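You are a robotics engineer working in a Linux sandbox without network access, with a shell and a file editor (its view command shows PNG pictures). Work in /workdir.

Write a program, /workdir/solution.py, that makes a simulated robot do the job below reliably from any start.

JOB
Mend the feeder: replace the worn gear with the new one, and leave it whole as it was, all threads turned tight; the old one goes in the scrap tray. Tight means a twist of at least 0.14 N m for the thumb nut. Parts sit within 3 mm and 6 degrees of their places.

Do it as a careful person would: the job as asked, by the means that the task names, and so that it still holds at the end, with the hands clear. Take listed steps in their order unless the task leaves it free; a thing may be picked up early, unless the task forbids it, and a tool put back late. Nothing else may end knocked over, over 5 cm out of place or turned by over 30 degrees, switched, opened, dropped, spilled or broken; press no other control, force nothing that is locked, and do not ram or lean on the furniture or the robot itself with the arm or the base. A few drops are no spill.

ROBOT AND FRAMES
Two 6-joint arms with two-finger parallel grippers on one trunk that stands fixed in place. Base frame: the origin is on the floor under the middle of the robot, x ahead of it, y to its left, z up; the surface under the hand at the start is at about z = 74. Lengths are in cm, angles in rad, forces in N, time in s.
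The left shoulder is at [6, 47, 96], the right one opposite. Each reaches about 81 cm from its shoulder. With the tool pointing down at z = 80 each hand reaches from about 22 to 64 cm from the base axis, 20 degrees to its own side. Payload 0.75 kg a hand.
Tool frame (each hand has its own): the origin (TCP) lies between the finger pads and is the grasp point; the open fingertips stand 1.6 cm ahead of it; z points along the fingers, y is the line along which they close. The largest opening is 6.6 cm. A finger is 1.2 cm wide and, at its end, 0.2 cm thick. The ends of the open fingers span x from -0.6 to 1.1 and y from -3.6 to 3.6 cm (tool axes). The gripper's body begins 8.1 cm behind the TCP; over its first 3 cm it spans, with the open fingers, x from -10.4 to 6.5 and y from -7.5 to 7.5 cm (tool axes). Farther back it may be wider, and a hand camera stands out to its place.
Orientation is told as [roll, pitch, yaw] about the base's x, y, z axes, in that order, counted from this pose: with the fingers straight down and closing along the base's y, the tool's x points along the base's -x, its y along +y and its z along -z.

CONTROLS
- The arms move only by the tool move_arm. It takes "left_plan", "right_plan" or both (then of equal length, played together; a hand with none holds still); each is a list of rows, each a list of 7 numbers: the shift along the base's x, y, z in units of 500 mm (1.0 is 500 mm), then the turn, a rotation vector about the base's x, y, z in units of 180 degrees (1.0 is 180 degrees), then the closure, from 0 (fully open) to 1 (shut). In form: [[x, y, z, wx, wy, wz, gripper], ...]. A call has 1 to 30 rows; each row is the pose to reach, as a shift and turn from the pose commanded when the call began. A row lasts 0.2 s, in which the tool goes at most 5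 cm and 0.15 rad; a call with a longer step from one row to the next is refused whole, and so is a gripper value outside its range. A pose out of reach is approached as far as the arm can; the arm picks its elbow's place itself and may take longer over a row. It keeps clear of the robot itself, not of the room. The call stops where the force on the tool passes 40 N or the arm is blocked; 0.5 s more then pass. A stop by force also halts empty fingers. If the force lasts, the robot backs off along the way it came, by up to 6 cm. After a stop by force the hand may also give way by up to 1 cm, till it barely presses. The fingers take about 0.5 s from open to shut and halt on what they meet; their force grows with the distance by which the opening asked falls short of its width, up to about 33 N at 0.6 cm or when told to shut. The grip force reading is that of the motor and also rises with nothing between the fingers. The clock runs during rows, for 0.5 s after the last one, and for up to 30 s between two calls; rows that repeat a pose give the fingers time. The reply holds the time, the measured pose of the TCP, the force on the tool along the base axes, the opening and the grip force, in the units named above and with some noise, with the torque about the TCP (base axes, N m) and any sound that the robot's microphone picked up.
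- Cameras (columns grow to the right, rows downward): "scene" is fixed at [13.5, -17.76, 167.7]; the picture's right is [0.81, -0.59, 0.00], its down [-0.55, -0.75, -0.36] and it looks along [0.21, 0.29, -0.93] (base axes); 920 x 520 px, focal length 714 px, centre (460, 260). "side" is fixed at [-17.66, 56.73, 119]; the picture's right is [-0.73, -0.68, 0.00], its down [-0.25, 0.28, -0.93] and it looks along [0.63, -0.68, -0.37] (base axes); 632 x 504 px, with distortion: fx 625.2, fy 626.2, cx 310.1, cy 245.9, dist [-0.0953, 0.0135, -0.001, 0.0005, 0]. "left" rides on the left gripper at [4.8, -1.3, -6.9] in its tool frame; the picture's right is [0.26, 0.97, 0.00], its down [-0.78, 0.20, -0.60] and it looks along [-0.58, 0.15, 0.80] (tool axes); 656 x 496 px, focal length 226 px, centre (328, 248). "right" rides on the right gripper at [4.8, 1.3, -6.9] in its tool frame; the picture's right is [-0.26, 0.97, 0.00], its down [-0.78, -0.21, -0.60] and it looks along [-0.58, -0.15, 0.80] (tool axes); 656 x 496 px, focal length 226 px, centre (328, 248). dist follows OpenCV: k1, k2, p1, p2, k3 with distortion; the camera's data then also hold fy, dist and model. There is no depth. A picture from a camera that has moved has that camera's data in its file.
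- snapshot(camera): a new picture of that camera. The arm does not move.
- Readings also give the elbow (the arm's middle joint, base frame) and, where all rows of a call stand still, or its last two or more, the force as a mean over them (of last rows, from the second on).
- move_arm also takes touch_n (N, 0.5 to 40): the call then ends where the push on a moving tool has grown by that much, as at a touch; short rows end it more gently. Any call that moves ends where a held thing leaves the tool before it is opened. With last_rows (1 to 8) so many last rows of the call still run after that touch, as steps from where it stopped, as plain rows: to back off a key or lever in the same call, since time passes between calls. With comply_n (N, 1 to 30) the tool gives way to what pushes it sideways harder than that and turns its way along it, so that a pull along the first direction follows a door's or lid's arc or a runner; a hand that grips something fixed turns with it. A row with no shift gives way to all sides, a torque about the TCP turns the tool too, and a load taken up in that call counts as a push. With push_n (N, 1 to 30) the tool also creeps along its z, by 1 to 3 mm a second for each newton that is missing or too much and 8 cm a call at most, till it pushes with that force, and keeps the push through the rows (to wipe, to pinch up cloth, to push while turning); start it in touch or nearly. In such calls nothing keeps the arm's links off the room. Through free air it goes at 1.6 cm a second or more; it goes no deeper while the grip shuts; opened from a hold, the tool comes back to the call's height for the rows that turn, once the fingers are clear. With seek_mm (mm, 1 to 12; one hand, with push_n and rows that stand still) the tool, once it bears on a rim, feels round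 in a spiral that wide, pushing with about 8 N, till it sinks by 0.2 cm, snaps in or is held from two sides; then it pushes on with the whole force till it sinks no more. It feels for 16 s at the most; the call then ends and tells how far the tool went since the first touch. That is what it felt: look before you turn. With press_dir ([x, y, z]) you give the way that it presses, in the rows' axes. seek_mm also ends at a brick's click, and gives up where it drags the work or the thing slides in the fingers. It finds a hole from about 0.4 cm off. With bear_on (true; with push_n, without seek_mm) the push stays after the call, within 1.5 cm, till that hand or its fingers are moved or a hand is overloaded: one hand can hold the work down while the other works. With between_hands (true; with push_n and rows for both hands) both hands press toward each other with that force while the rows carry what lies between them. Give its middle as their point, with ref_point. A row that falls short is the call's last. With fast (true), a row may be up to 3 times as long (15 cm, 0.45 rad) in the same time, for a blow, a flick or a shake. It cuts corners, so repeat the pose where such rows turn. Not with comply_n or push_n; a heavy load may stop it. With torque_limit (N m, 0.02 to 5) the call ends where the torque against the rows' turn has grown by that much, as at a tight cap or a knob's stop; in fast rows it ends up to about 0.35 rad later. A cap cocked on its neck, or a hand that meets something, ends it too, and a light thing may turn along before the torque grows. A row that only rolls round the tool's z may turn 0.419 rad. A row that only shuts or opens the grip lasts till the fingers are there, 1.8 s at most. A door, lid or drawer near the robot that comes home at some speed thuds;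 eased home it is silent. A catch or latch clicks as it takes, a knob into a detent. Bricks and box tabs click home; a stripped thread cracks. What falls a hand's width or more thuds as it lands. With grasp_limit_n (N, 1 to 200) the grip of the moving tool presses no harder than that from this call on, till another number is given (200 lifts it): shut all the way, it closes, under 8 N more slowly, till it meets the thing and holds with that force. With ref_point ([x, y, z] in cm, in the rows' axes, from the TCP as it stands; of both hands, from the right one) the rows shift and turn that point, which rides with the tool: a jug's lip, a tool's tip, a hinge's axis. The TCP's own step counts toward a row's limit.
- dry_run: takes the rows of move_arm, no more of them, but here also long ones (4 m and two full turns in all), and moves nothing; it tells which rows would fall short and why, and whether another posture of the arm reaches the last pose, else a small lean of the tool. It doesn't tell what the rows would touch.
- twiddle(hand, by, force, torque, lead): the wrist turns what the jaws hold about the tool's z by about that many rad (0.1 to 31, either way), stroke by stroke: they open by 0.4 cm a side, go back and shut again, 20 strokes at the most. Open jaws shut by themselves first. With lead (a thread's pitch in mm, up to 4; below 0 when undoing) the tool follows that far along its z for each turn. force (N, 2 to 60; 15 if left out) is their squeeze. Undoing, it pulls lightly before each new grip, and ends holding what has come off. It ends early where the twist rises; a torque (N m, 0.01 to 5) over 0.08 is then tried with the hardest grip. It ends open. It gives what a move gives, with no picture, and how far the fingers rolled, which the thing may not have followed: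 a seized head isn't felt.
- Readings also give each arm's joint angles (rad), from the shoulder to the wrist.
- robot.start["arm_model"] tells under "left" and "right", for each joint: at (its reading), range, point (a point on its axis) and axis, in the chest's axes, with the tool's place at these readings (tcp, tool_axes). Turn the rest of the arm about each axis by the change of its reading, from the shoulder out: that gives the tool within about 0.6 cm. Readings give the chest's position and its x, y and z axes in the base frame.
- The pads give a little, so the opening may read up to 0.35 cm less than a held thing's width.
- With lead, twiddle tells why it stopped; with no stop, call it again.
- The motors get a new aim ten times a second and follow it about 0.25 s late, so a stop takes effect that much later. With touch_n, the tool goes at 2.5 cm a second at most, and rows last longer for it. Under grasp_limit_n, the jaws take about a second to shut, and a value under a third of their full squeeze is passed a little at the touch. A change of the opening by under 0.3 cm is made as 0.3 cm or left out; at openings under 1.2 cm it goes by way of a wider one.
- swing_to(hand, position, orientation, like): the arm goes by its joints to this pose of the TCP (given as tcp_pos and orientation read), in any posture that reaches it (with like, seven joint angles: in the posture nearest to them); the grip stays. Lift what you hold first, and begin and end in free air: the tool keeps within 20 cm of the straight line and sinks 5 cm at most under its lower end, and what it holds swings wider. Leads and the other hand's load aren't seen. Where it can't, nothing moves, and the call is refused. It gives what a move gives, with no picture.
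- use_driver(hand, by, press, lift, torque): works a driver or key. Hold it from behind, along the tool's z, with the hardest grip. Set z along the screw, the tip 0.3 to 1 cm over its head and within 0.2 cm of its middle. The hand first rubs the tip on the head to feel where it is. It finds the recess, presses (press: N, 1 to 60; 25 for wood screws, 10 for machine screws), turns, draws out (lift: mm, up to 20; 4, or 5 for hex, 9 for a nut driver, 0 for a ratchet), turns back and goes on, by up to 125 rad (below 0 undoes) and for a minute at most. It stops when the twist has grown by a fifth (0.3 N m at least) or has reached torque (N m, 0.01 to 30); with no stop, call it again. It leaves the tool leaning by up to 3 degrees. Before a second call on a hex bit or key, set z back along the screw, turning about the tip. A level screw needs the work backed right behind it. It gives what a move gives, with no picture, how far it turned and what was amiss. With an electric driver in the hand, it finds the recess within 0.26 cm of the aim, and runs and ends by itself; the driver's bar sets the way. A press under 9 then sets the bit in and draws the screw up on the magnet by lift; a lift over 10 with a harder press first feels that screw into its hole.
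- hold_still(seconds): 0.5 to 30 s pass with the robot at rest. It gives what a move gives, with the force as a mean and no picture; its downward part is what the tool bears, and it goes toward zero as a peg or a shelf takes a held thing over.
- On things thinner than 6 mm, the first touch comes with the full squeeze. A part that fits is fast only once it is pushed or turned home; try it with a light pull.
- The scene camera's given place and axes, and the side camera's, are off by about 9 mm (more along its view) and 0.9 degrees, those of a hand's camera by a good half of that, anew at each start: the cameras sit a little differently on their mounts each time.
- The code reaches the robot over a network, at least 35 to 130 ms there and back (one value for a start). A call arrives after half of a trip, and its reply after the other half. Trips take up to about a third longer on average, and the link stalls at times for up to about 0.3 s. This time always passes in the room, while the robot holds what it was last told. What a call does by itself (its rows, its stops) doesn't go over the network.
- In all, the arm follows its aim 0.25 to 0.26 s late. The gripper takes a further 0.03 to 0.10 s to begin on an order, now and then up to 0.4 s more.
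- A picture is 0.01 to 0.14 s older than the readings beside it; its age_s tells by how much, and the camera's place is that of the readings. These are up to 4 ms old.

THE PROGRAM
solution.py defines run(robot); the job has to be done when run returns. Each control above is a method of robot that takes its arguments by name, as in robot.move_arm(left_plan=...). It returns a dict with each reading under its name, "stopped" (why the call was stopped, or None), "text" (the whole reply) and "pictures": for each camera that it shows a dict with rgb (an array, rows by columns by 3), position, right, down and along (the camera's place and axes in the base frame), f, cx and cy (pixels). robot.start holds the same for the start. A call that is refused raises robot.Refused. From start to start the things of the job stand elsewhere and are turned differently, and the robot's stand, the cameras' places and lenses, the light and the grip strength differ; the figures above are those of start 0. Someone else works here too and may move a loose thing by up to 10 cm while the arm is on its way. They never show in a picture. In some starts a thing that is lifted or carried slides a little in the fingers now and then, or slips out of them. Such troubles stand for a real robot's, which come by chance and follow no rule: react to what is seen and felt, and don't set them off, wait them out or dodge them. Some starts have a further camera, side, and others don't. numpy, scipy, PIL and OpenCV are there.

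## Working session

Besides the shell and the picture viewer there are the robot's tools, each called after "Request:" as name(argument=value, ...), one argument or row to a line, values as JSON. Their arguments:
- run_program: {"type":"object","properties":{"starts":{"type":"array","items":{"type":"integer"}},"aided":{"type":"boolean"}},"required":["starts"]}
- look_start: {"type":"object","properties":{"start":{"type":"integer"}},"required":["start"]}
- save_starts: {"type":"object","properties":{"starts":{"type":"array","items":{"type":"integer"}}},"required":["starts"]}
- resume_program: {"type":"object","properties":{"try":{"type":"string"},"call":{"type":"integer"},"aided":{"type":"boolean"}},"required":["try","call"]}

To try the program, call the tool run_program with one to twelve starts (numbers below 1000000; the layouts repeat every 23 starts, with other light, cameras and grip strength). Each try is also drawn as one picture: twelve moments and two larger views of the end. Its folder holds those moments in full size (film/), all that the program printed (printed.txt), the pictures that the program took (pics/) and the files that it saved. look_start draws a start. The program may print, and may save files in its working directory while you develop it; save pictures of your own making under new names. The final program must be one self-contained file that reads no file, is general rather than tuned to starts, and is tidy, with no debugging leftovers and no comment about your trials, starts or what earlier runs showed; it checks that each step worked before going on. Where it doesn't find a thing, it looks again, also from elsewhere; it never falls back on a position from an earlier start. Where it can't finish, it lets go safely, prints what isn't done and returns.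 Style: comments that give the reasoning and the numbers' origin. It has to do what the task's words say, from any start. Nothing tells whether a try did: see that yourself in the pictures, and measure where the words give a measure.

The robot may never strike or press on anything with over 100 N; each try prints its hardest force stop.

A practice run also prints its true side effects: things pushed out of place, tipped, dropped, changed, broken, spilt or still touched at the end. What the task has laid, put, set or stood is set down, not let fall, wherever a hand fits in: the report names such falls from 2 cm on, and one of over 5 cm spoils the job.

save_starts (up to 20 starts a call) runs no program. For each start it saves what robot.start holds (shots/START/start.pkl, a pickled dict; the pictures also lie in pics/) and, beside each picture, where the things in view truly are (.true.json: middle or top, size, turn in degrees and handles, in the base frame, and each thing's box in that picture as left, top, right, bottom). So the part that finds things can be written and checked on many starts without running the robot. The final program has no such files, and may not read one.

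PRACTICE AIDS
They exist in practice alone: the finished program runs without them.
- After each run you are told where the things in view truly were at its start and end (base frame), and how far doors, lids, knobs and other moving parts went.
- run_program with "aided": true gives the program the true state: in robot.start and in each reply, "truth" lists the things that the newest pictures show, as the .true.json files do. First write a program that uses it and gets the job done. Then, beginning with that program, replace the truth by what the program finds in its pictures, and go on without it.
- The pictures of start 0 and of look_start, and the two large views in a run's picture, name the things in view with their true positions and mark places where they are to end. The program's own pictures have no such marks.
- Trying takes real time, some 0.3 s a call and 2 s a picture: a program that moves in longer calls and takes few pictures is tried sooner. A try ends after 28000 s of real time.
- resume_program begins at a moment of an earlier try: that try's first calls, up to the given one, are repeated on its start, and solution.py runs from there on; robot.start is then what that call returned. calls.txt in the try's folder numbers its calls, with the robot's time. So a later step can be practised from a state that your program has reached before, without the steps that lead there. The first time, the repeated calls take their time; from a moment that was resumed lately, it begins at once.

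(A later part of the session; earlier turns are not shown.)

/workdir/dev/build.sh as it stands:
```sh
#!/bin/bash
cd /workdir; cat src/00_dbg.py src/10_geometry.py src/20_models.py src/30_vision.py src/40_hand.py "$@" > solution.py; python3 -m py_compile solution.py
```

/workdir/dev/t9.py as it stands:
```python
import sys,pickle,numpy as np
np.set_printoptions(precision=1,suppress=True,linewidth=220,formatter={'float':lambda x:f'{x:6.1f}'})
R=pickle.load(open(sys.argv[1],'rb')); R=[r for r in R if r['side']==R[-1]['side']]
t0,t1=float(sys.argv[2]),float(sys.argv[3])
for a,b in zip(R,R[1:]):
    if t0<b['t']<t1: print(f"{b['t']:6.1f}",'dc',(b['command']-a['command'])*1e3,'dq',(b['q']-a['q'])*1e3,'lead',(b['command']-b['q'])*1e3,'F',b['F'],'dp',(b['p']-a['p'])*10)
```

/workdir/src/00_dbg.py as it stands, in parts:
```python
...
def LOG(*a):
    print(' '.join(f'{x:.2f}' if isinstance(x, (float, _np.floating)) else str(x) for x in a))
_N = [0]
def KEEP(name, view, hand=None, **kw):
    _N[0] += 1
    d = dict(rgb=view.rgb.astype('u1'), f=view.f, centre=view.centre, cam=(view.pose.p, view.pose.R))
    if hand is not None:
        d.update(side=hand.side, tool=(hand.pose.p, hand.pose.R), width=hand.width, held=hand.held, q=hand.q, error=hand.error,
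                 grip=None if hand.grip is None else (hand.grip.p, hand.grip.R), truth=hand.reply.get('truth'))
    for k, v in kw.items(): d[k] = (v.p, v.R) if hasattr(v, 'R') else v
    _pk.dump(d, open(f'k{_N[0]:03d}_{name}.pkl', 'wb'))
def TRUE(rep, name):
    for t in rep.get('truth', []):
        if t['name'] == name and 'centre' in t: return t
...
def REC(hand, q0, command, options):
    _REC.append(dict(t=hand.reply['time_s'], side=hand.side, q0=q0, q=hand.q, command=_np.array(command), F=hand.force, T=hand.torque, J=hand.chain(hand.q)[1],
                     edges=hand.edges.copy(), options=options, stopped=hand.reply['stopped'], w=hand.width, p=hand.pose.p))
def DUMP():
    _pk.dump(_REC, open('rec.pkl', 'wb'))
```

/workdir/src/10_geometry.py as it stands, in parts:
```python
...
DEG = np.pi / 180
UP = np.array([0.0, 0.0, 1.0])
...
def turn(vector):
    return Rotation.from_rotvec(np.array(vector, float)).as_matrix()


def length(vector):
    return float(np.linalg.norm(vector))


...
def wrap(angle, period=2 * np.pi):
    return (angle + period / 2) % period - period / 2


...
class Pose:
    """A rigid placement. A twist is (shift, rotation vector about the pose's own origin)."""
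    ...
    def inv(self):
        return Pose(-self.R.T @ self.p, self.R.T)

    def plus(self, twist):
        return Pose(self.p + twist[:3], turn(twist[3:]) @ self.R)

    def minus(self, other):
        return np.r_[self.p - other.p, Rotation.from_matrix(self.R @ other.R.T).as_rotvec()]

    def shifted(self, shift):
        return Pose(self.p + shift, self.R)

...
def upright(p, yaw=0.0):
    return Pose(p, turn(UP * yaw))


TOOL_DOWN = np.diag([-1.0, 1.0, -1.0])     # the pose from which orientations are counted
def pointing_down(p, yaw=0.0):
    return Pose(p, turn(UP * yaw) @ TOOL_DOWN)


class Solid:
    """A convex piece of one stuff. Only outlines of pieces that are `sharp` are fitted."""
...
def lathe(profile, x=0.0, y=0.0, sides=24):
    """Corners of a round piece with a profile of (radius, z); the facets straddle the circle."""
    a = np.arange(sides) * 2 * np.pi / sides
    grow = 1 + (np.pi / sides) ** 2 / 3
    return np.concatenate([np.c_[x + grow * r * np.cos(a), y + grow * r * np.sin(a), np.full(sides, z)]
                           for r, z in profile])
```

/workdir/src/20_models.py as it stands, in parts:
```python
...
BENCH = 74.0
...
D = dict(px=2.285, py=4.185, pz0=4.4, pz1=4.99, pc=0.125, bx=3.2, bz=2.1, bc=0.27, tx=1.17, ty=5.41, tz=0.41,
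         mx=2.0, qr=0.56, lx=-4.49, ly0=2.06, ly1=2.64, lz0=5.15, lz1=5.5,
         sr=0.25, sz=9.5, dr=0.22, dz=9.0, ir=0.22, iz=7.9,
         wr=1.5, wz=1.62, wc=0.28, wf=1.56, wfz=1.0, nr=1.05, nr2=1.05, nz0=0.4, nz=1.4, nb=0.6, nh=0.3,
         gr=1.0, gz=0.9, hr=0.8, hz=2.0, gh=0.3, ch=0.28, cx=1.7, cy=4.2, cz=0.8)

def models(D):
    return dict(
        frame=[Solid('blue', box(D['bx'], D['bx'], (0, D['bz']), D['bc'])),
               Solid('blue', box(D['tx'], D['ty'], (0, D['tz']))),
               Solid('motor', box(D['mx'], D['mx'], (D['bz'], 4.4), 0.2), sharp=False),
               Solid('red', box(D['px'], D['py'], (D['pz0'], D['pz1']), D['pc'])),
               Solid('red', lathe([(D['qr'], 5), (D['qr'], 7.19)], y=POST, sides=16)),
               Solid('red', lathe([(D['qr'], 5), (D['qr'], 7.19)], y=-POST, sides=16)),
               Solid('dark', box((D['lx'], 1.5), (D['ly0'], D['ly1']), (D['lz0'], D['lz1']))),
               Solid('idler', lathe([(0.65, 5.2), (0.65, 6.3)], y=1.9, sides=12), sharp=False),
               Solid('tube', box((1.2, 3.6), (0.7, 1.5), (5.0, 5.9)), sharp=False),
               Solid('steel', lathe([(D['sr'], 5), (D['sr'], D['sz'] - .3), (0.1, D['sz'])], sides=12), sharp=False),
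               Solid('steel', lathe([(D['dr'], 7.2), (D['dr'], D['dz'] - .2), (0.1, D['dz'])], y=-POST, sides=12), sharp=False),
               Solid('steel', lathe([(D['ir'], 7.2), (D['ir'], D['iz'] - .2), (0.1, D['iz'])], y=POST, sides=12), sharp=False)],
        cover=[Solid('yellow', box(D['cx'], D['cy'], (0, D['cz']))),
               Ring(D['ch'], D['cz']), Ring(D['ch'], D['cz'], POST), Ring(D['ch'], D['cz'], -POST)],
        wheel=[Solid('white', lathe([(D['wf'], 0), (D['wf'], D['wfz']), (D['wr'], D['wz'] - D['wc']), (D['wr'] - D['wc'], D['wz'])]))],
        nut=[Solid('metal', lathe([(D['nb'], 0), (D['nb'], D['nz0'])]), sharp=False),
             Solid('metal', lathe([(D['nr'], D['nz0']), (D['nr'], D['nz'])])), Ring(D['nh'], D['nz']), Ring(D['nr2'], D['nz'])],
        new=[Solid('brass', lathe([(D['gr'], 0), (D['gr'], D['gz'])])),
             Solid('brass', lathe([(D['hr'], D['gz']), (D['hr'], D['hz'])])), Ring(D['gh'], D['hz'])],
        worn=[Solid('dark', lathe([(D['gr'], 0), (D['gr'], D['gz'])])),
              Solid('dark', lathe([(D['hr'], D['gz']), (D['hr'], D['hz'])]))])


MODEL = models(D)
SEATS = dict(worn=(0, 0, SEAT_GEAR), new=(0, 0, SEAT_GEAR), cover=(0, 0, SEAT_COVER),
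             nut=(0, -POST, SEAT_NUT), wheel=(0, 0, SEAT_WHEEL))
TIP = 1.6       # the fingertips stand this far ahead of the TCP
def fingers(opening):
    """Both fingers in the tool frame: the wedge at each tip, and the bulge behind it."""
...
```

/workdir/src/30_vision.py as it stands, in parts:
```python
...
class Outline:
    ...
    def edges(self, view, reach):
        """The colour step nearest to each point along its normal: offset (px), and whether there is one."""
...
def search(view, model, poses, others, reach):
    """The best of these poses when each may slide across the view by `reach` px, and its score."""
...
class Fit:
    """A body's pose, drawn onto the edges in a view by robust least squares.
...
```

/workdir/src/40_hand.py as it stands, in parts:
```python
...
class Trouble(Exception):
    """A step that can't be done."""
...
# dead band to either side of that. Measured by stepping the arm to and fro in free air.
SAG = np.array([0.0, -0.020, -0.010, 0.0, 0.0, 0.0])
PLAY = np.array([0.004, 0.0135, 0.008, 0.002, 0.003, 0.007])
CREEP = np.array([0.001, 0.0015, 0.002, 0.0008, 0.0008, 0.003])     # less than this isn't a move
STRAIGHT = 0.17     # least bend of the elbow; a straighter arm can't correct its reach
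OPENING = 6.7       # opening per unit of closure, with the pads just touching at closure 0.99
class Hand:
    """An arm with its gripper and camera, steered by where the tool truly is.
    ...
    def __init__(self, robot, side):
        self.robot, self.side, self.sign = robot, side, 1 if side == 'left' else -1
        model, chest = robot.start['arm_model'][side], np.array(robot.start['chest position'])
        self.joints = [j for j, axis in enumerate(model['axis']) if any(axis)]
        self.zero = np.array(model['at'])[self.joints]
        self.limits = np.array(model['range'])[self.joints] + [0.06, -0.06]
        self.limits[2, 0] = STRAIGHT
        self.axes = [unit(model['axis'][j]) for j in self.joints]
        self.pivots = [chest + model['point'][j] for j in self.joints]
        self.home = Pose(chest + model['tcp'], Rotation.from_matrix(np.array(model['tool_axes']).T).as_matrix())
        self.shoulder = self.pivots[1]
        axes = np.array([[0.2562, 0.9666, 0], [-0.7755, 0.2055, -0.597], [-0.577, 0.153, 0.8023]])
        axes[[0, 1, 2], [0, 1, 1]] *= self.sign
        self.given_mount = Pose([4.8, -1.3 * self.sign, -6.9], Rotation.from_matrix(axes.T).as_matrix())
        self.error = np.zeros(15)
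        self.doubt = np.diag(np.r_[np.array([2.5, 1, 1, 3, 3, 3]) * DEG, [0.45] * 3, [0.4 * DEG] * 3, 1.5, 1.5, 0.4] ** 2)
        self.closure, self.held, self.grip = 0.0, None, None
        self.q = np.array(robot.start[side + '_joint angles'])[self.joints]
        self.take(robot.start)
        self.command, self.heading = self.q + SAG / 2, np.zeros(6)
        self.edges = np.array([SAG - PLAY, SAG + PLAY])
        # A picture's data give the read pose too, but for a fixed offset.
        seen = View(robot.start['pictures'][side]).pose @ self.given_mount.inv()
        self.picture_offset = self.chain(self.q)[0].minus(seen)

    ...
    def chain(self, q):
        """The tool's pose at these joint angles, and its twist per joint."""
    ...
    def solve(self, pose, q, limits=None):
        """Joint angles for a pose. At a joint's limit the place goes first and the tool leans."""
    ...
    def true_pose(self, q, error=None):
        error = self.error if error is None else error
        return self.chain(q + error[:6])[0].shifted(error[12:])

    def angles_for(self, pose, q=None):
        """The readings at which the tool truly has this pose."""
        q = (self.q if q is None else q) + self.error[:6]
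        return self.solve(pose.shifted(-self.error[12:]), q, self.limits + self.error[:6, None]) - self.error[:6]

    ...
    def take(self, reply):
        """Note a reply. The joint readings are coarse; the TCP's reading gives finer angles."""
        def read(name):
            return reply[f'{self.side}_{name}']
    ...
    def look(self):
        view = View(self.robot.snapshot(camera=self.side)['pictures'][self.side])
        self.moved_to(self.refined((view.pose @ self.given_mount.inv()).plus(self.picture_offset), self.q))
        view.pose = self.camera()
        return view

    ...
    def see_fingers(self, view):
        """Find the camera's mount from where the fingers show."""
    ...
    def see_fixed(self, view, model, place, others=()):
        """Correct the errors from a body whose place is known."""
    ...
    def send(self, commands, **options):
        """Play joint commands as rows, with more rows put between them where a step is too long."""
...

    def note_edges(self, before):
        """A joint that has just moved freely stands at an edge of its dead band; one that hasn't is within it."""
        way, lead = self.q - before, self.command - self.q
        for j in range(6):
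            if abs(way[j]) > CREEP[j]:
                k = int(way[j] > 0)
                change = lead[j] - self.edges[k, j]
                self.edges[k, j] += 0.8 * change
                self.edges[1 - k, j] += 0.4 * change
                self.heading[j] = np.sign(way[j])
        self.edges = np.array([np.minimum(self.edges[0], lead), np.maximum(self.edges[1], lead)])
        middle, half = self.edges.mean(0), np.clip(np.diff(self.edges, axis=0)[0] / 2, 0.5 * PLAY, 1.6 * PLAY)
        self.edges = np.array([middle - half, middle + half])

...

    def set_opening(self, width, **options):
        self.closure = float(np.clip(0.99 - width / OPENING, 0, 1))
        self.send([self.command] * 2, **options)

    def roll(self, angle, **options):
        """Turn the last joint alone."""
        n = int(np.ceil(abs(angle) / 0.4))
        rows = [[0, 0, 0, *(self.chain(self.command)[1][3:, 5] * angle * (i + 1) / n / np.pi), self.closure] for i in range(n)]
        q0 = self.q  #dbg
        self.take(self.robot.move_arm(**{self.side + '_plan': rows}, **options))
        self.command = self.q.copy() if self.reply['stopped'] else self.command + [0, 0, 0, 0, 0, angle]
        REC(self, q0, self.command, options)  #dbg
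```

```bash
cd /workdir && python3 - <<'EOF'
s=open('src/40_hand.py').read()
i=s.index('    def note_edges(self, before):'); j=s.index('    def set_opening(self')
s=s[:i]+'''    def swing(self, pose):
        """Go to a pose by the joints. After that the command is known exactly."""
        q = self.solve(pose, self.q, self.limits)
        like = np.zeros(len(self.reply[self.side + '_joint angles']))
        like[self.joints] = q
        pose = self.chain(q)[0]
        orientation = Rotation.from_matrix(pose.R @ TOOL_DOWN).as_euler('xyz')
        self.take(self.robot.swing_to(hand=self.side, position=pose.p.tolist(), orientation=orientation.tolist(),
                                      like=like.tolist()))
        self.command = self.q.copy() if self.reply['stopped'] else q

    def travel(self, *poses, pace=3.0):
        """Go through free air along straight lines, to within a few millimetres."""
        q, last, steps = self.q, self.pose, []
        for pose in poses:
            twist = pose.minus(last)
            roll = wrap(pose.yaw) - wrap(last.yaw)
            if abs(roll) > np.pi / 2:       # never round the back, where the wrist's stop is
                twist[3:] = Rotation.from_matrix(pose.R @ (turn(UP * roll) @ last.R).T).as_rotvec()
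            else:
                roll = 0.0
            n = max(2, int(np.ceil(max(length(twist[:3]) / pace, (length(twist[3:]) + abs(roll)) / 0.13))))
            for share in np.arange(1, n + 1) / n:
                before, q = q, self.angles_for(last.plus(np.r_[0, 0, 0, UP * roll * share]).plus(twist * share), q)
                steps.append(q + SAG + 0.6 * np.clip((q - before) / 0.003, -1, 1) * PLAY)
            last = pose
        if not self.send(steps + steps[-1:]):
            raise Trouble(f'the {self.side} arm was stopped on its way: {self.reply["stopped"]}')

    def step(self, pose, point=(0, 0, TIP)):
        """One short move that takes a point of the tool toward where it is in `pose`.

        Sideways errors are taken out by 0.6 per step, as the joints slip in jerks. Where the base
        or the shoulder has to turn round, its command first skips most of the dead band.
        """
        now, goal = self.pose, self.true_pose(self.angles_for(pose))
        shift, spin = pose @ point - now @ point, goal.minus(now)[3:]
        spin *= 0.5 * (length(spin) > 0.6 * DEG)
        R = turn(spin) @ now.R
        way = self.angles_for(Pose(now @ point + shift * [0.6, 0.6, 1] - R @ point, R)) - self.q
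        wish = [np.sign(way[0]) * (abs(way[0]) > 0.0007), -np.sign(shift[2]) * (abs(shift[2]) > 0.1), 0, 0, 0, 0]
        lacking = SAG + 0.6 * PLAY * wish - (self.command - self.q)
        slack = np.where(lacking * wish > 0, lacking, 0)
        rows = max(1, int(length(shift) / 0.3))
        return self.send([self.command + slack + way * (i + 1) / rows for i in range(rows)])

    def aside(self, pose, point=(0, 0, TIP)):
        return length((pose @ point - self.pose @ point)[:2])

    def relax(self):
        """Put every joint's command in the middle of its dead band: the tool then pushes nowhere."""
        self.send([self.q + SAG])

    @property
    def bearing(self):
        """The upward force on the tool as the shoulder alone tells it; the elbow's friction drops out."""
        arm = self.chain(self.q)[0] @ [0, 0, -WRIST] - self.shoulder
        return self.force[2] - arm[2] * (self.force[:2] @ arm[:2]) / (arm[:2] @ arm[:2])

'''+s[j:]
s=s.replace("""        self.command, self.heading = self.q + SAG / 2, np.zeros(6)
        self.edges = np.array([SAG - PLAY, SAG + PLAY])
""","        self.command = self.q + SAG / 2\n")
s=s.replace("SAG = np.array([0.0, -0.020, -0.010, 0.0, 0.0, 0.0])\nPLAY = np.array([0.004, 0.0135,","SAG = np.array([0.0, -0.023, -0.010, 0.0, 0.0, 0.0])\nPLAY = np.array([0.004, 0.016,")
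s=s.replace("CREEP = np.array([0.001, 0.0015, 0.002, 0.0008, 0.0008, 0.003])     # less than this isn't a move\n","WRIST = 20.0        # from the TCP back to the wrist's centre\n")
i=s.index('    def roll(self')
s=s[:i]+'''    def roll(self, angle, pace=0.4, **options):
        """Turn the last joint alone; more than 0 is anticlockwise from above. False if it was stopped."""
        while abs(angle) > 1e-4:
            part = np.clip(angle, -min(3.0, 30 * pace), min(3.0, 30 * pace))
            n, axis = int(np.ceil(abs(part) / pace - 1e-6)), self.chain(self.command)[1][3:, 5]
            rows = [[0, 0, 0, *(axis * part * (i + 1) / n / np.pi), self.closure] for i in range(n)]
            q0 = self.q  #dbg
            self.take(self.robot.move_arm(**{self.side + '_plan': rows}, **options))
            self.command = self.q.copy() if self.reply['stopped'] else self.command + [0, 0, 0, 0, 0, part]
            REC(self, q0, self.command, options)  #dbg
            if self.reply['stopped']:
                LOG('STOPPED', self.reply['stopped'])  #dbg
                return False
            angle -= part
        return True
'''
open('src/40_hand.py','w').write(s)
s=open('src/00_dbg.py').read()
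s=s.replace("edges=hand.edges.copy(), ","")
open('src/00_dbg.py','w').write(s)
s=open('src/20_models.py').read()
s=s.replace("sr=0.25, sz=9.5, dr=0.22, dz=9.0, ir=0.22, iz=7.9,","sr=0.25, sz=9.45, dr=0.24, dz=8.97, ir=0.24, iz=7.9,")
s=s.replace("wr=1.5, wz=1.62, wc=0.28, wf=1.56, wfz=1.0, nr=1.05, nr2=1.05, nz0=0.4, nz=1.4, nb=0.6, nh=0.3,","wr=1.46, wz=1.6, wc=0.18, wf=1.55, wfz=0.9, nr=1.065, nr2=1.04, nz0=0.42, nz=1.38, nb=0.6, nh=0.29,")
s=s.replace("gr=1.0, gz=0.9, hr=0.8, hz=2.0, gh=0.3, ch=0.28,","gr=1.015, gz=0.88, hr=0.795, hz=1.98, gh=0.3, ch=0.295,")
s=s.replace("""wheel=[Solid('white', lathe([(D['wf'], 0), (D['wf'], D['wfz']), (D['wr'], D['wz'] - D['wc']), (D['wr'] - D['wc'], D['wz'])]))],""","""wheel=[Solid('white', lathe([(D['wf'], 0), (D['wf'], D['wfz'])])),
               Solid('white', lathe([(D['wr'], D['wfz']), (D['wr'], D['wz'] - D['wc']), (D['wr'] - D['wc'], D['wz'])]))],""")
open('src/20_models.py','w').write(s)
EOF
python3 dev/dims.py
cat > dev/e8.py <<'EOF'

NAMES=dict(wheel='feed wheel',nut='thumb nut',cover='feeder cover',worn='worn gear',new='new gear')
GRASP=dict(wheel=(0.25,4.4),nut=(0.45,3.2),cover=(0.2,4.8),worn=(1.15,2.6),new=(1.15,3.0))
ENTRY=dict(wheel=9.45,nut=8.97,cover=9.45,new=9.45,worn=9.45)
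def run(robot):
    try: run1(robot)
    finally: DUMP()
def run1(robot):
    c=np.array(TRUE(robot.start,'feed wheel')['centre']); F=upright([c[0],c[1],BENCH])
    G=np.array(TRUE(robot.start,'new gear')['centre'])
    side='left' if c[1]>2 else 'right'
    H=Hand(robot,side); O=Hand(robot,'right' if side=='left' else 'left')
    O.swing(pointing_down([28,O.sign*45,100])); H.take(O.reply); H.swing(pointing_down([30,H.sign*20,100]))
    on=['worn','cover','nut','wheel']; loose=dict(new=Pose(G-UP)); Y=-np.pi/2
    def model():
        M=list(MODEL['frame'])
        for n in on:
            M+=[Solid(s.stuff,s.points+SEATS[n],s.sharp and n=='cover') for s in MODEL[n] if isinstance(s,Solid)]
        return M
    def see(tag,part=None):
        v=H.look(); H.see_fixed(v,model(),F); kw={}
        if H.held:
            P=H.pose@H.grip; R=H.pose.R; B=np.kron(np.eye(2),R); S=B@np.diag(np.square([.3,.04,.12,1*DEG,3*DEG,1*DEG]))@B.T
            f=Fit(v,MODEL[H.held],P,P,S,[(fingers(H.width),H.pose),(model(),F)])
            g=H.pose.inv()@f.pose; LOG('held',H.held,f.share,f.count,g.p,g.minus(H.grip)[3:]/DEG); H.grip=g
        if part:
            P=loose[part]; oth=[(fingers(H.width),H.pose),(model(),F)]
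            st_,sc=search(v,MODEL[part],[P],oth,25)
            f=Fit(v,MODEL[part],st_,P,[1,1,.1,.01,.01,.05],oth); LOG('part',part,sc,f.share,f.count,f.pose.p-F.p); loose[part]=upright(f.pose.p,f.pose.yaw); kw=dict(name=part,part=f.pose)
        KEEP(tag,v,H,on=list(on),F=F,**kw)
        return v
    def st(tag):
        P=H.pose@H.grip if H.held else H.pose@Pose([0,0,TIP],TOOL_DOWN)
        LOG(tag,'t',H.reply['time_s'],'p',P.p-F.p,'lean',P.R[:2,2]/DEG,'B',H.bearing,'F',H.force,'Tz',H.torque[2],'w',H.width,'lead',((H.command-H.q)*1000).round(),[l for l in H.reply['text'].split('\n') if not l.startswith(('left','right','chest','time'))])
    def tr(n):
        t=TRUE(robot.snapshot(camera=side),NAMES[n]); LOG('   true',n,t and (np.array(t['centre'])-F.p,t['yaw'],t['tilt']))
    def point(): return H.grip.p if H.held else np.array([0,0,TIP])
    def slide(T,step=0.3,limit=6.5,log=True):
        pt=point(); zt=(T@pt)[2]
        for i in range(40):
            dz=zt-(H.pose@pt)[2]
            if abs(dz)<0.1 or (i and dz*sg<0): return True
            sg=np.sign(dz)
            H.step(T.shifted(UP*(np.clip(dz,-step,step)-dz)),pt)
            if log: st('   s')
            if sg<0 and H.bearing>limit: return False
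    def settle(T,within=0.06):
        pt=point()
        for i in range(8):
            if H.aside(T,pt)<within: break
            H.step(T.shifted(UP*((H.pose@pt)[2]-(T@pt)[2])),pt); st('   c')
    def high(T,z=14.5): return Pose([*T.p[:2],BENCH+z],T.R)
    def over(T,dz): H.travel(high(H.pose),high(T),T.shifted(UP*dz))
    def pick(n):
        P=F@Pose(SEATS[n]) if n in on else loose[n]
        def T(): return pointing_down((P if n in on else loose[n]).p+UP*(GRASP[n][0]+TIP),Y+(loose[n].yaw if n=='cover' and n not in on else 0))
        H.set_opening(GRASP[n][1]); over(T(),3.5); see(n+'_a',None if n in on else n)
        slide(T().shifted(1.5*UP),0.5); see(n+'_b',None if n in on else n); slide(T()); 
        H.set_opening(-1); st('shut'); P=P if n in on else loose[n]
        return P
    def took(n,P):
        H.held=n; H.grip=H.pose.inv()@P; H.grip.p[1]=0
        if n in on: on.remove(n)
    def lift(dz):
        T=H.pose; slide(T.shifted(UP*dz),0.45)
    def release(n):
        H.relax(); H.set_opening(GRASP[n][1]); P=H.pose@H.grip; H.held=None; st('open'); H.travel(H.pose.shifted(UP*3.5)); return P
    def park(n,xy):
        P=H.pose@H.grip; T=upright(F@[*xy,0],P.yaw+Y-H.pose.yaw)@H.grip.inv()
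        over(T,1.5); slide(T.shifted(-UP)); P=release(n); loose[n]=upright([*P.p[:2],BENCH],P.yaw); see(n+'_left',n); tr(n)
    def seat_pose(n,off=(0,0),z=None):
        P=H.pose@H.grip; p=np.array(SEATS[n],float); p[:2]+=off
        if z: p[2]=z
        return upright(F@p,0 if n=='cover' else P.yaw+Y-H.pose.yaw)@H.grip.inv()
    def insert(n,tests=()):
        e=ENTRY[n]; over(seat_pose(n,z=e),2.0); see(n+'_i'); slide(seat_pose(n,z=e+0.9)); see(n+'_j'); tr(n)
        for off in tests:
            slide(seat_pose(n,off,e+0.3),log=False); settle(seat_pose(n,off,e+0.3)); LOG('TEST',n,off); st('  at')
            T=seat_pose(n,off,e-0.45); c0=H.command
            for i in range(6):
                H.send([H.command+H.angles_for(H.pose.shifted(-0.25*UP))-H.q]); st('   t')
                if H.bearing>8 or (H.pose@H.grip).p[2]<BENCH+e-0.4: break
            tr(n); H.relax(); slide(seat_pose(n,z=e+1.3),log=False); see(n+'_k')
        slide(seat_pose(n,z=e+0.3)); settle(seat_pose(n,z=e+0.3)); slide(seat_pose(n).shifted(-0.6*UP),0.25); tr(n)
    H.travel(pointing_down(F@[-6,0,18])); v=H.look(); H.see_fingers(v); H.see_fixed(v,model(),F)
    H.set_opening(3.0); v=H.look(); H.see_fingers(v); H.set_opening(5)
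    H.travel(pointing_down(F@[-4,0,13])); see('c1')
    spots=SPOTS
    P=pick('wheel'); took('wheel',P); z0=H.pose.p[2]
    for i in range(30):
        H.send([H.command+H.angles_for(H.pose.shifted(0.3*UP))-H.q]); st('  pull')
        if H.pose.p[2]-z0>0.25: break
    lift(1.2); see('wheel_e'); park('wheel',spots[0])
    P=pick('nut'); T=pointing_down(P.p+UP*(GRASP['nut'][0]+TIP),Y); q5=H.q[5]; rolled=0
    for k in range(12):
        a=2.9-H.q[5]; H.roll(a); rolled+=a; st('rolled'); z0=H.pose.p[2]; off=False
        for i in range(8):
            H.send([H.command+H.angles_for(H.pose.shifted(0.5*UP))-H.q]); st('  test')
            if H.pose.p[2]-z0>0.3: off=True; break
            if H.bearing<-10: break
        if off: break
        H.relax(); H.set_opening(3.2); H.roll(-2.9-H.q[5]); st('back')
        T2=pointing_down(T.p+UP*0.08*rolled/6.28,H.pose.yaw); slide(T2,log=False); settle(T2,0.08); H.set_opening(-1); st('shut')
    LOG('rolled',rolled)
    took('nut',Pose(H.pose@[0,0,TIP+GRASP['nut'][0]])); lift(1.0); H.roll(q5-H.q[5]); see('nut_e'); tr('nut'); park('nut',spots[1])
    P=pick('cover'); took('cover',P); lift(2.8); see('cover_e'); park('cover',spots[2])
    P=pick('worn'); took('worn',P); lift(4.9); see('worn_e'); park('worn',spots[3])
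    P=pick('new'); took('new',P); lift(1.5); see('new_e'); insert('new',[(.1,0),(0,.15),(-.2,0),(0,-.25)]); release('new'); on.append('new'); see('new_on'); tr('new')
    P=pick('cover'); took('cover',P); lift(1.5); see('cover_e'); insert('cover',[(.1,0),(0,.15),(-.2,0),(0,-.25)]); release('cover'); on.append('cover'); see('cover_on'); tr('cover')
    P=pick('nut'); took('nut',P); lift(1.5); see('nut_e'); insert('nut',[(.1,0),(0,.15),(-.2,0),(0,-.25)])
    H.roll(2.9-H.q[5]); st('backroll'); tr('nut'); rolled=0
    for k in range(12):
        q5=H.q[5]; ok=H.roll(-2.9-H.q[5],pace=0.1,torque_limit=0.1); rolled+=H.q[5]-q5; st('rolled'); LOG(rolled); tr('nut')
        if not ok: break
        z0=H.pose.p[2]
        if k==0:
            for i in range(8):
                H.send([H.command+H.angles_for(H.pose.shifted(0.5*UP))-H.q]); st('  test')
                if H.pose.p[2]-z0>0.3 or H.bearing<-10: break
        H.relax(); H.set_opening(3.2); H.roll(2.9-H.q[5]); H.held=None
        T2=pointing_down(T.p+UP*max(0,0.45+0.08*rolled/6.28),H.pose.yaw); slide(T2,log=False); settle(T2,0.08); H.set_opening(-1); st('shut')
    H.held=None; H.relax(); H.set_opening(3.2); H.roll(2.0-H.q[5]); T2=pointing_down(T.p,H.pose.yaw); slide(T2,log=False); settle(T2,0.08); H.set_opening(-1); q5=H.q[5]
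    for i in range(60):
        H.roll(-0.02); st(f'  tw {H.q[5]-q5:.3f}')
        if 'heard' in H.reply['text']: break
    tr('nut'); H.relax(); H.set_opening(3.2); H.travel(H.pose.shifted(3.5*UP)); on.append('nut')
    P=pick('wheel'); took('wheel',P); lift(1.5); see('wheel_e'); insert('wheel',[(.1,0),(0,.15),(-.2,0),(0,-.25)])
    for i in range(16):
        H.send([H.command+H.angles_for(H.pose.shifted(-0.2*UP))-H.q]); st('  press')
        if H.bearing>30: break
    tr('wheel'); release('wheel'); on.append('wheel'); see('end')
SPOTS=[(-10,-3),(-9,3),(0,12),(-15,-1)]
EOF
dev/build.sh dev/e8.py
```

```text
wheel 10 0.3 0.79 {'wr': 1.456, 'wz': 1.507, 'wc': 0.082, 'wf': 1.544, 'wfz': 0.964}
nut 19 0.51 0.84 {'nr': 1.065, 'nr2': 1.03, 'nz0': 0.437, 'nh': 0.276, 'nz': 1.354}
cover 27 0.13 0.99 {'cx': 1.699, 'cy': 4.204, 'cz': 0.795, 'ch': 0.295}
worn 36 0.37 0.82 {'gr': 1.016, 'gz': 0.878, 'hr': 0.792, 'hz': 1.972}
frame 46 0.38 0.9 {'sr': 0.242, 'sz': 9.465, 'dr': 0.235, 'dz': 8.965, 'ir': 0.245, 'iz': 7.943}
```

Request:
run_program(
  starts=[6],
  aided=true,
)

```text
start 6: the program crashed; ended at 46 s after 47 calls; force stops 0; side effects: none; picture: runs/010_start6/film.png
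truly, at the start (base frame, cm): new gear middle [31.1, 19.7, 75.4], turned -78.0 degrees; feeder cover middle [46.0, 10.0, 81.6], turned -90.0 degrees; thumb nut middle [46.0, 6.7, 82.7], turned -90.0 degrees; feed wheel middle [46.0, 10.0, 83.2], turned -90.0 degrees; worn gear middle [46.0, 10.0, 80.0], turned -90.0 degrees; scrap tray top [44.4, -4.7, 74.4], turned -63.0 degrees; scrap tray middle [44.4, -4.7, 75.1], turned -63.0 degrees; spares dish middle [31.1, 19.7, 74.6], turned -78.0 degrees; blue fuse middle [42.5, 40.2, 75.8], turned -90.0 degrees; terminal block middle [48.0, 40.2, 75.8], turned -90.0 degrees; red fuse middle [42.5, 45.8, 75.8], turned -90.0 degrees; module stand middle [48.0, 43.0, 74.7], turned -90.0 degrees; terminal block middle [48.0, 45.8, 75.8], turned -90.0 degrees; memory card middle [53.5, 43.0, 76.2], turned -90.0 degrees; feeder leaflet middle [71.9, 10.8, 87.3], turned -89.0 degrees
truly, at the end (base frame, cm): new gear middle [31.1, 19.7, 75.4], turned -78.0 degrees; feeder cover middle [46.0, 10.0, 81.6], turned -90.0 degrees; thumb nut middle [46.0, 6.7, 82.7], turned -90.0 degrees; feed wheel middle [36.1, 6.8, 74.8], turned -89.0 degrees; worn gear middle [46.0, 10.0, 80.0], turned -90.0 degrees; scrap tray top [44.4, -4.7, 74.4], turned -63.0 degrees; spares dish middle [31.1, 19.7, 74.6], turned -78.0 degrees; scrap tray middle [44.4, -4.7, 75.1], turned -63.0 degrees; blue fuse middle [42.5, 40.2, 75.8], turned -90.0 degrees; feeder leaflet middle [71.9, 10.8, 87.3], turned -89.0 degrees; terminal block middle [48.0, 40.2, 75.8], turned -90.0 degrees; module stand middle [48.0, 43.0, 74.7], turned -90.0 degrees; red fuse middle [42.5, 45.8, 75.8], turned -90.0 degrees; memory card middle [53.5, 43.0, 76.2], turned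 -90.0 degrees; terminal block middle [48.0, 45.8, 75.8], turned -90.0 degrees
.25  0.23  9.45] lean [ 0.79 -0.83] B -2.61 F [ 3.6 -4.1 -1.7] Tz 0.06 w 3.07 lead [ -3. -34. -19.   2.  19.  -3.] []
   s t 34.00 p [-0.48  0.45  9.62] lean [ 1.55 -1.47] B -4.94 F [-0.3  0.2 -5. ] Tz 0.06 w 3.07 lead [ -3. -39. -19.   2.   1.  -3.] []
   s t 35.00 p [-0.18  0.17 10.12] lean [ 0.9  -0.84] B -3.37 F [-1.9  0.6 -3.7] Tz 0.03 w 3.07 lead [ -3. -40. -15.   1.  -0.  -3.] []
fixed left 6 0.93 0.99 233 [-0.02 -0.03 -0.  ] [-0.1  -0.02 -0.  ]
held wheel 0.73 43 [-0.02  0.    1.82] [-0.12  0.21 -0.09]
   s t 38.90 p [-9.97 -3.13  1.6 ] lean [-0.49  0.38] B 1.82 F [ 1.5 -2.2  1.9] Tz -0.07 w 3.07 lead [-4. -4. -8.  4.  8. -3.] []
   s t 39.70 p [-10.19  -2.95   1.11] lean [ 0.28 -0.06] B 2.09 F [-2.9  3.3  2. ] Tz -0.01 w 3.07 lead [-4. -7. -9. -1.  3.  2.] []
   s t 40.50 p [-10.35  -2.65   0.57] lean [ 0.76 -0.77] B 1.68 F [-5.4  6.7  1.6] Tz -0.02 w 3.07 lead [ -4.  -9. -15.   1.  -4.   1.] []
   s t 41.30 p [-10.15  -2.91   0.24] lean [ 0.44 -0.45] B 2.53 F [-5.7  7.3  2.5] Tz -0.07 w 3.07 lead [ -5. -12. -11.   1.  -7.   1.] []
   s t 42.10 p [-9.97 -3.16  0.03] lean [-0.   0.2] B 2.40 F [-4.7  4.4  2.4] Tz -0.07 w 3.07 lead [ -5. -11.  -9.  -1.  -2.   2.] []
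   s t 42.90 p [-9.89 -3.2   0.03] lean [-0.21  0.37] B 6.60 F [-1.6  2.8  6.6] Tz -0.02 w 3.07 lead [-6. -7. -5. -0. -5.  1.] []
open t 45.00 p [-9.87 -3.19  0.25] lean [-0.49  0.63] B -1.28 F [ 0.77 -0.99 -1.28] Tz 0.01 w 4.37 lead [  1. -23. -10.  -1.   2.   1.] []
fixed left 6 0.87 0.93 342 [ 0.06 -0.08 -0.05] [ 0.14  0.17 -0.11]
part wheel 0.89 0.89 51 [-9.89 -3.21  0.  ]
Traceback (most recent call last):
  File "solution.py", line 689, in run
    try: run1(robot)
         ~~~~^^^^^^^
  File "solution.py", line 776, in run1
    lift(1.2); see('wheel_e'); park('wheel',spots[0])
                               ~~~~^^^^^^^^^^^^^^^^^^
  File "solution.py", line 753, in park
    over(T,1.5); slide(T.shifted(-UP)); P=release(n); loose[n]=upright([*P.p[:2],BENCH],P.yaw); see(n+'_left',n); tr(n)
                                                                                                ~~~^^^^^^^^^^^^^
  File "solution.py", line 713, in see
    KEEP(tag,v,H,on=list(on),F=F,**kw)
    ~~~~^^^^^^^^^^^^^^^^^^^^^^^^^^^^^^
TypeError: KEEP() got multiple values for argument 'name'
```

```bash
cd /workdir && sed -i 's/def KEEP(name, view/def KEEP(tag, view/; s/_{name}.pkl/_{tag}.pkl/' src/00_dbg.py && cat runs/010_start6/printed.txt | sed -e 's/  */ /g' | cut -c1-200 | head -40; python3 dev/t9.py runs/010_start6/rec.pkl 0 50
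```

```text
fingers left 0.85 1.00 96 [ 0.51 0.42 0.17 0. -0. -0. ]
fixed left 60 0.79 0.98 158 [ 0.07 1.31 -0.22] [ 2.81 2.44 -2.48]
fingers left 0.90 0.99 76 [ 0.03 0.01 -0.04 0. -0. -0. ]
fixed left 6 0.82 0.97 189 [-0.05 -0.06 -0.04] [-0.07 0.1 -0.02]
fixed left 6 0.91 1.00 259 [ 0.03 -0.04 0.07] [-0.55 -0.22 -0.14]
 s t 17.30 p [-0.06 -0.16 11.94] lean [-0.38 -0.02] B 1.96 F [ 1. -2. 2.4] Tz 0.12 w 4.40 lead [-5. -9. -2. -0. -1. -3.] []
 s t 18.10 p [-0.01 -0.03 11.48] lean [-0.47 0.02] B 3.00 F [ 2.1 -1.4 3.5] Tz 0.09 w 4.40 lead [-4. -7. -6. 0. 2. -4.] []
 s t 18.90 p [ 0.01 -0.01 10.98] lean [-0.46 -0.03] B 1.47 F [ 1.3 -1.1 1.8] Tz 0.05 w 4.40 lead [-4. -8. -4. 1. -0. -5.] []
 s t 19.70 p [-0. 0.02 10.51] lean [-0.47 0.02] B 3.41 F [ 1.3 -1.7 3.8] Tz 0.08 w 4.40 lead [-4. -6. -6. 0. 1. -4.] []
 s t 20.60 p [-0. -0. 10.21] lean [-0.48 0.04] B 2.88 F [ 0.8 -1.8 3.2] Tz 0.09 w 4.40 lead [-4. -6. -6. 0. 0. -4.] []
fixed left 6 0.92 0.98 285 [-0.01 0.01 0.01] [-0.07 0.01 -0.05]
 s t 21.60 p [ 0.01 -0. 9.91] lean [-0.5 -0.03] B 1.70 F [ 0.6 -1.9 2. ] Tz 0.07 w 4.40 lead [-4. -7. -3. 1. -2. -5.] []
 s t 22.40 p [-0.03 0.02 9.42] lean [-0.31 -0.18] B 2.97 F [-1.3 1. 2.7] Tz 0.08 w 4.40 lead [ -4. -11. -1. 1. -3. -3.] []
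 s t 23.20 p [ 0.08 -0.03 9.21] lean [-0.4 -0.04] B 2.18 F [ 0.7 -0.3 2.3] Tz 0.12 w 4.40 lead [ -3. -12. 3. -0. -4. -3.] []
 s t 24.00 p [ 0. -0. 8.92] lean [-0.48 -0.05] B 2.59 F [ 1.1 -0.8 2.8] Tz 0.08 w 4.40 lead [-4. -9. -1. 1. -1. -4.] []
 s t 24.80 p [0.01 0.04 8.67] lean [-0.49 -0.05] B 1.96 F [ 1.3 -1.9 2.3] Tz 0.15 w 4.40 lead [-3. -8. -3. 1. -1. -4.] []
shut t 26.00 p [0.02 0.06 8.59] lean [-0.39 -0.05] B 4.32 F [ 0. -0.47 4.37] Tz 0.04 w 3.07 lead [ -3. -10. -2. -0. -1. -2.] []
 pull t 26.80 p [0.02 0. 8.39] lean [ 0. -0.] B 3.04 F [ 6.4 -6.4 4.4] Tz 0.01 w 3.07 lead [ -3. -13. -6. -0. 6. -2.] []
 pull t 27.60 p [ 0.02 -0. 8.4 ] lean [ 0. -0.] B -0.37 F [-1. 0.2 -0.5] Tz -0.01 w 3.07 lead [ -3. -17. -10. -0. 13. -2.] []
 pull t 28.40 p [0.01 0. 8.4 ] lean [ 0. -0.11] B -3.80 F [-2.5 2.2 -4.3] Tz 0.01 w 3.07 lead [ -3. -21. -12. 1. 19. -3.] []
 pull t 29.20 p [-0. 0. 8.4] lean [ 0.01 -0.11] B -7.59 F [ 3.1 -4.4 -6.8] Tz 0.01 w 3.07 lead [ -3. -24. -17. 1. 26. -3.] []
 pull t 30.00 p [-0.01 0. 8.4 ] lean [ 0.09 -0.1 ] B -9.85 F [ 2.5 -3.7 -9.2] Tz 0.04 w 3.07 lead [ -3. -28. -19. 0. 32. -1.] []
 pull t 30.80 p [-0.01 0. 8.4 ] lean [ 0.11 -0.12] B -14.04 F [ 1. -2.3 -13.7] Tz 0.02 w 3.07 lead [ -3. -32. -22. 0. 38. -1.] []
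 pull t 31.60 p [-0.02 0. 8.4 ] lean [ 0.12 -0.12] B -17.84 F [ -0.2 -1.6 -17.7] Tz 0.04 w 3.07 lead [ -3. -35. -26. 0. 45. -2.] []
 pull t 32.40 p [-0.06 0.06 8.94] lean [ 0.29 -0.36] B -7.99 F [ 3.7 -4.2 -7.1] Tz 0.04 w 3.07 lead [ -3. -34. -20. 1. 33. -3.] ['heard: pop']
 s t 33.20 p [-0.25 0.23 9.45] lean [ 0.79 -0.83] B -2.61 F [ 3.6 -4.1 -1.7] Tz 0.06 w 3.07 lead [ -3. -34. -19. 2. 19. -3.] []
 s t 34.00 p [-0.48 0.45 9.62] lean [ 1.55 -1.47] B -4.94 F [-0.3 0.2 -5. ] Tz 0.06 w 3.07 lead [ -3. -39. -19. 2. 1. -3.] []
 s t 35.00 p [-0.18 0.17 10.12] lean [ 0.9 -0.84] B -3.37 F [-1.9 0.6 -3.7] Tz 0.03 w 3.07 lead [ -3. -40. -15. 1. -0. -3.] []
fixed left 6 0.93 0.99 233 [-0.02 -0.03 -0. ] [-0.1 -0.02 -0. ]
held wheel 0.73 43 [-0.02 0. 1.82] [-0.12 0.21 -0.09]
 s t 38.90 p [-9.97 -3.13 1.6 ] lean [-0.49 0.38] B 1.82 F [ 1.5 -2.2 1.9] Tz -0.07 w 3.07 lead [-4. -4. -8. 4. 8. -3.] []
 s t 39.70 p [-10.19 -2.95 1.11] lean [ 0.28 -0.06] B 2.09 F [-2.9 3.3 2. ] Tz -0.01 w 3.07 lead [-4. -7. -9. -1. 3. 2.] []
 s t 40.50 p [-10.35 -2.65 0.57] lean [ 0.76 -0.77] B 1.68 F [-5.4 6.7 1.6] Tz -0.02 w 3.07 lead [ -4. -9. -15. 1. -4. 1.] []
 s t 41.30 p [-10.15 -2.91 0.24] lean [ 0.44 -0.45] B 2.53 F [-5.7 7.3 2.5] Tz -0.07 w 3.07 lead [ -5. -12. -11. 1. -7. 1.] []
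 s t 42.10 p [-9.97 -3.16 0.03] lean [-0. 0.2] B 2.40 F [-4.7 4.4 2.4] Tz -0.07 w 3.07 lead [ -5. -11. -9. -1. -2. 2.] []
 s t 42.90 p [-9.89 -3.2 0.03] lean [-0.21 0.37] B 6.60 F [-1.6 2.8 6.6] Tz -0.02 w 3.07 lead [-6. -7. -5. -0. -5. 1.] []
open t 45.00 p [-9.87 -3.19 0.25] lean [-0.49 0.63] B -1.28 F [ 0.77 -0.99 -1.28] Tz 0.01 w 4.37 lead [ 1. -23. -10. -1. 2. 1.] []
fixed left 6 0.87 0.93 342 [ 0.06 -0.08 -0.05] [ 0.14 0.17 -0.11]
part wheel 0.89 0.89 51 [-9.89 -3.21 0. ]
Traceback (most recent call last):
```

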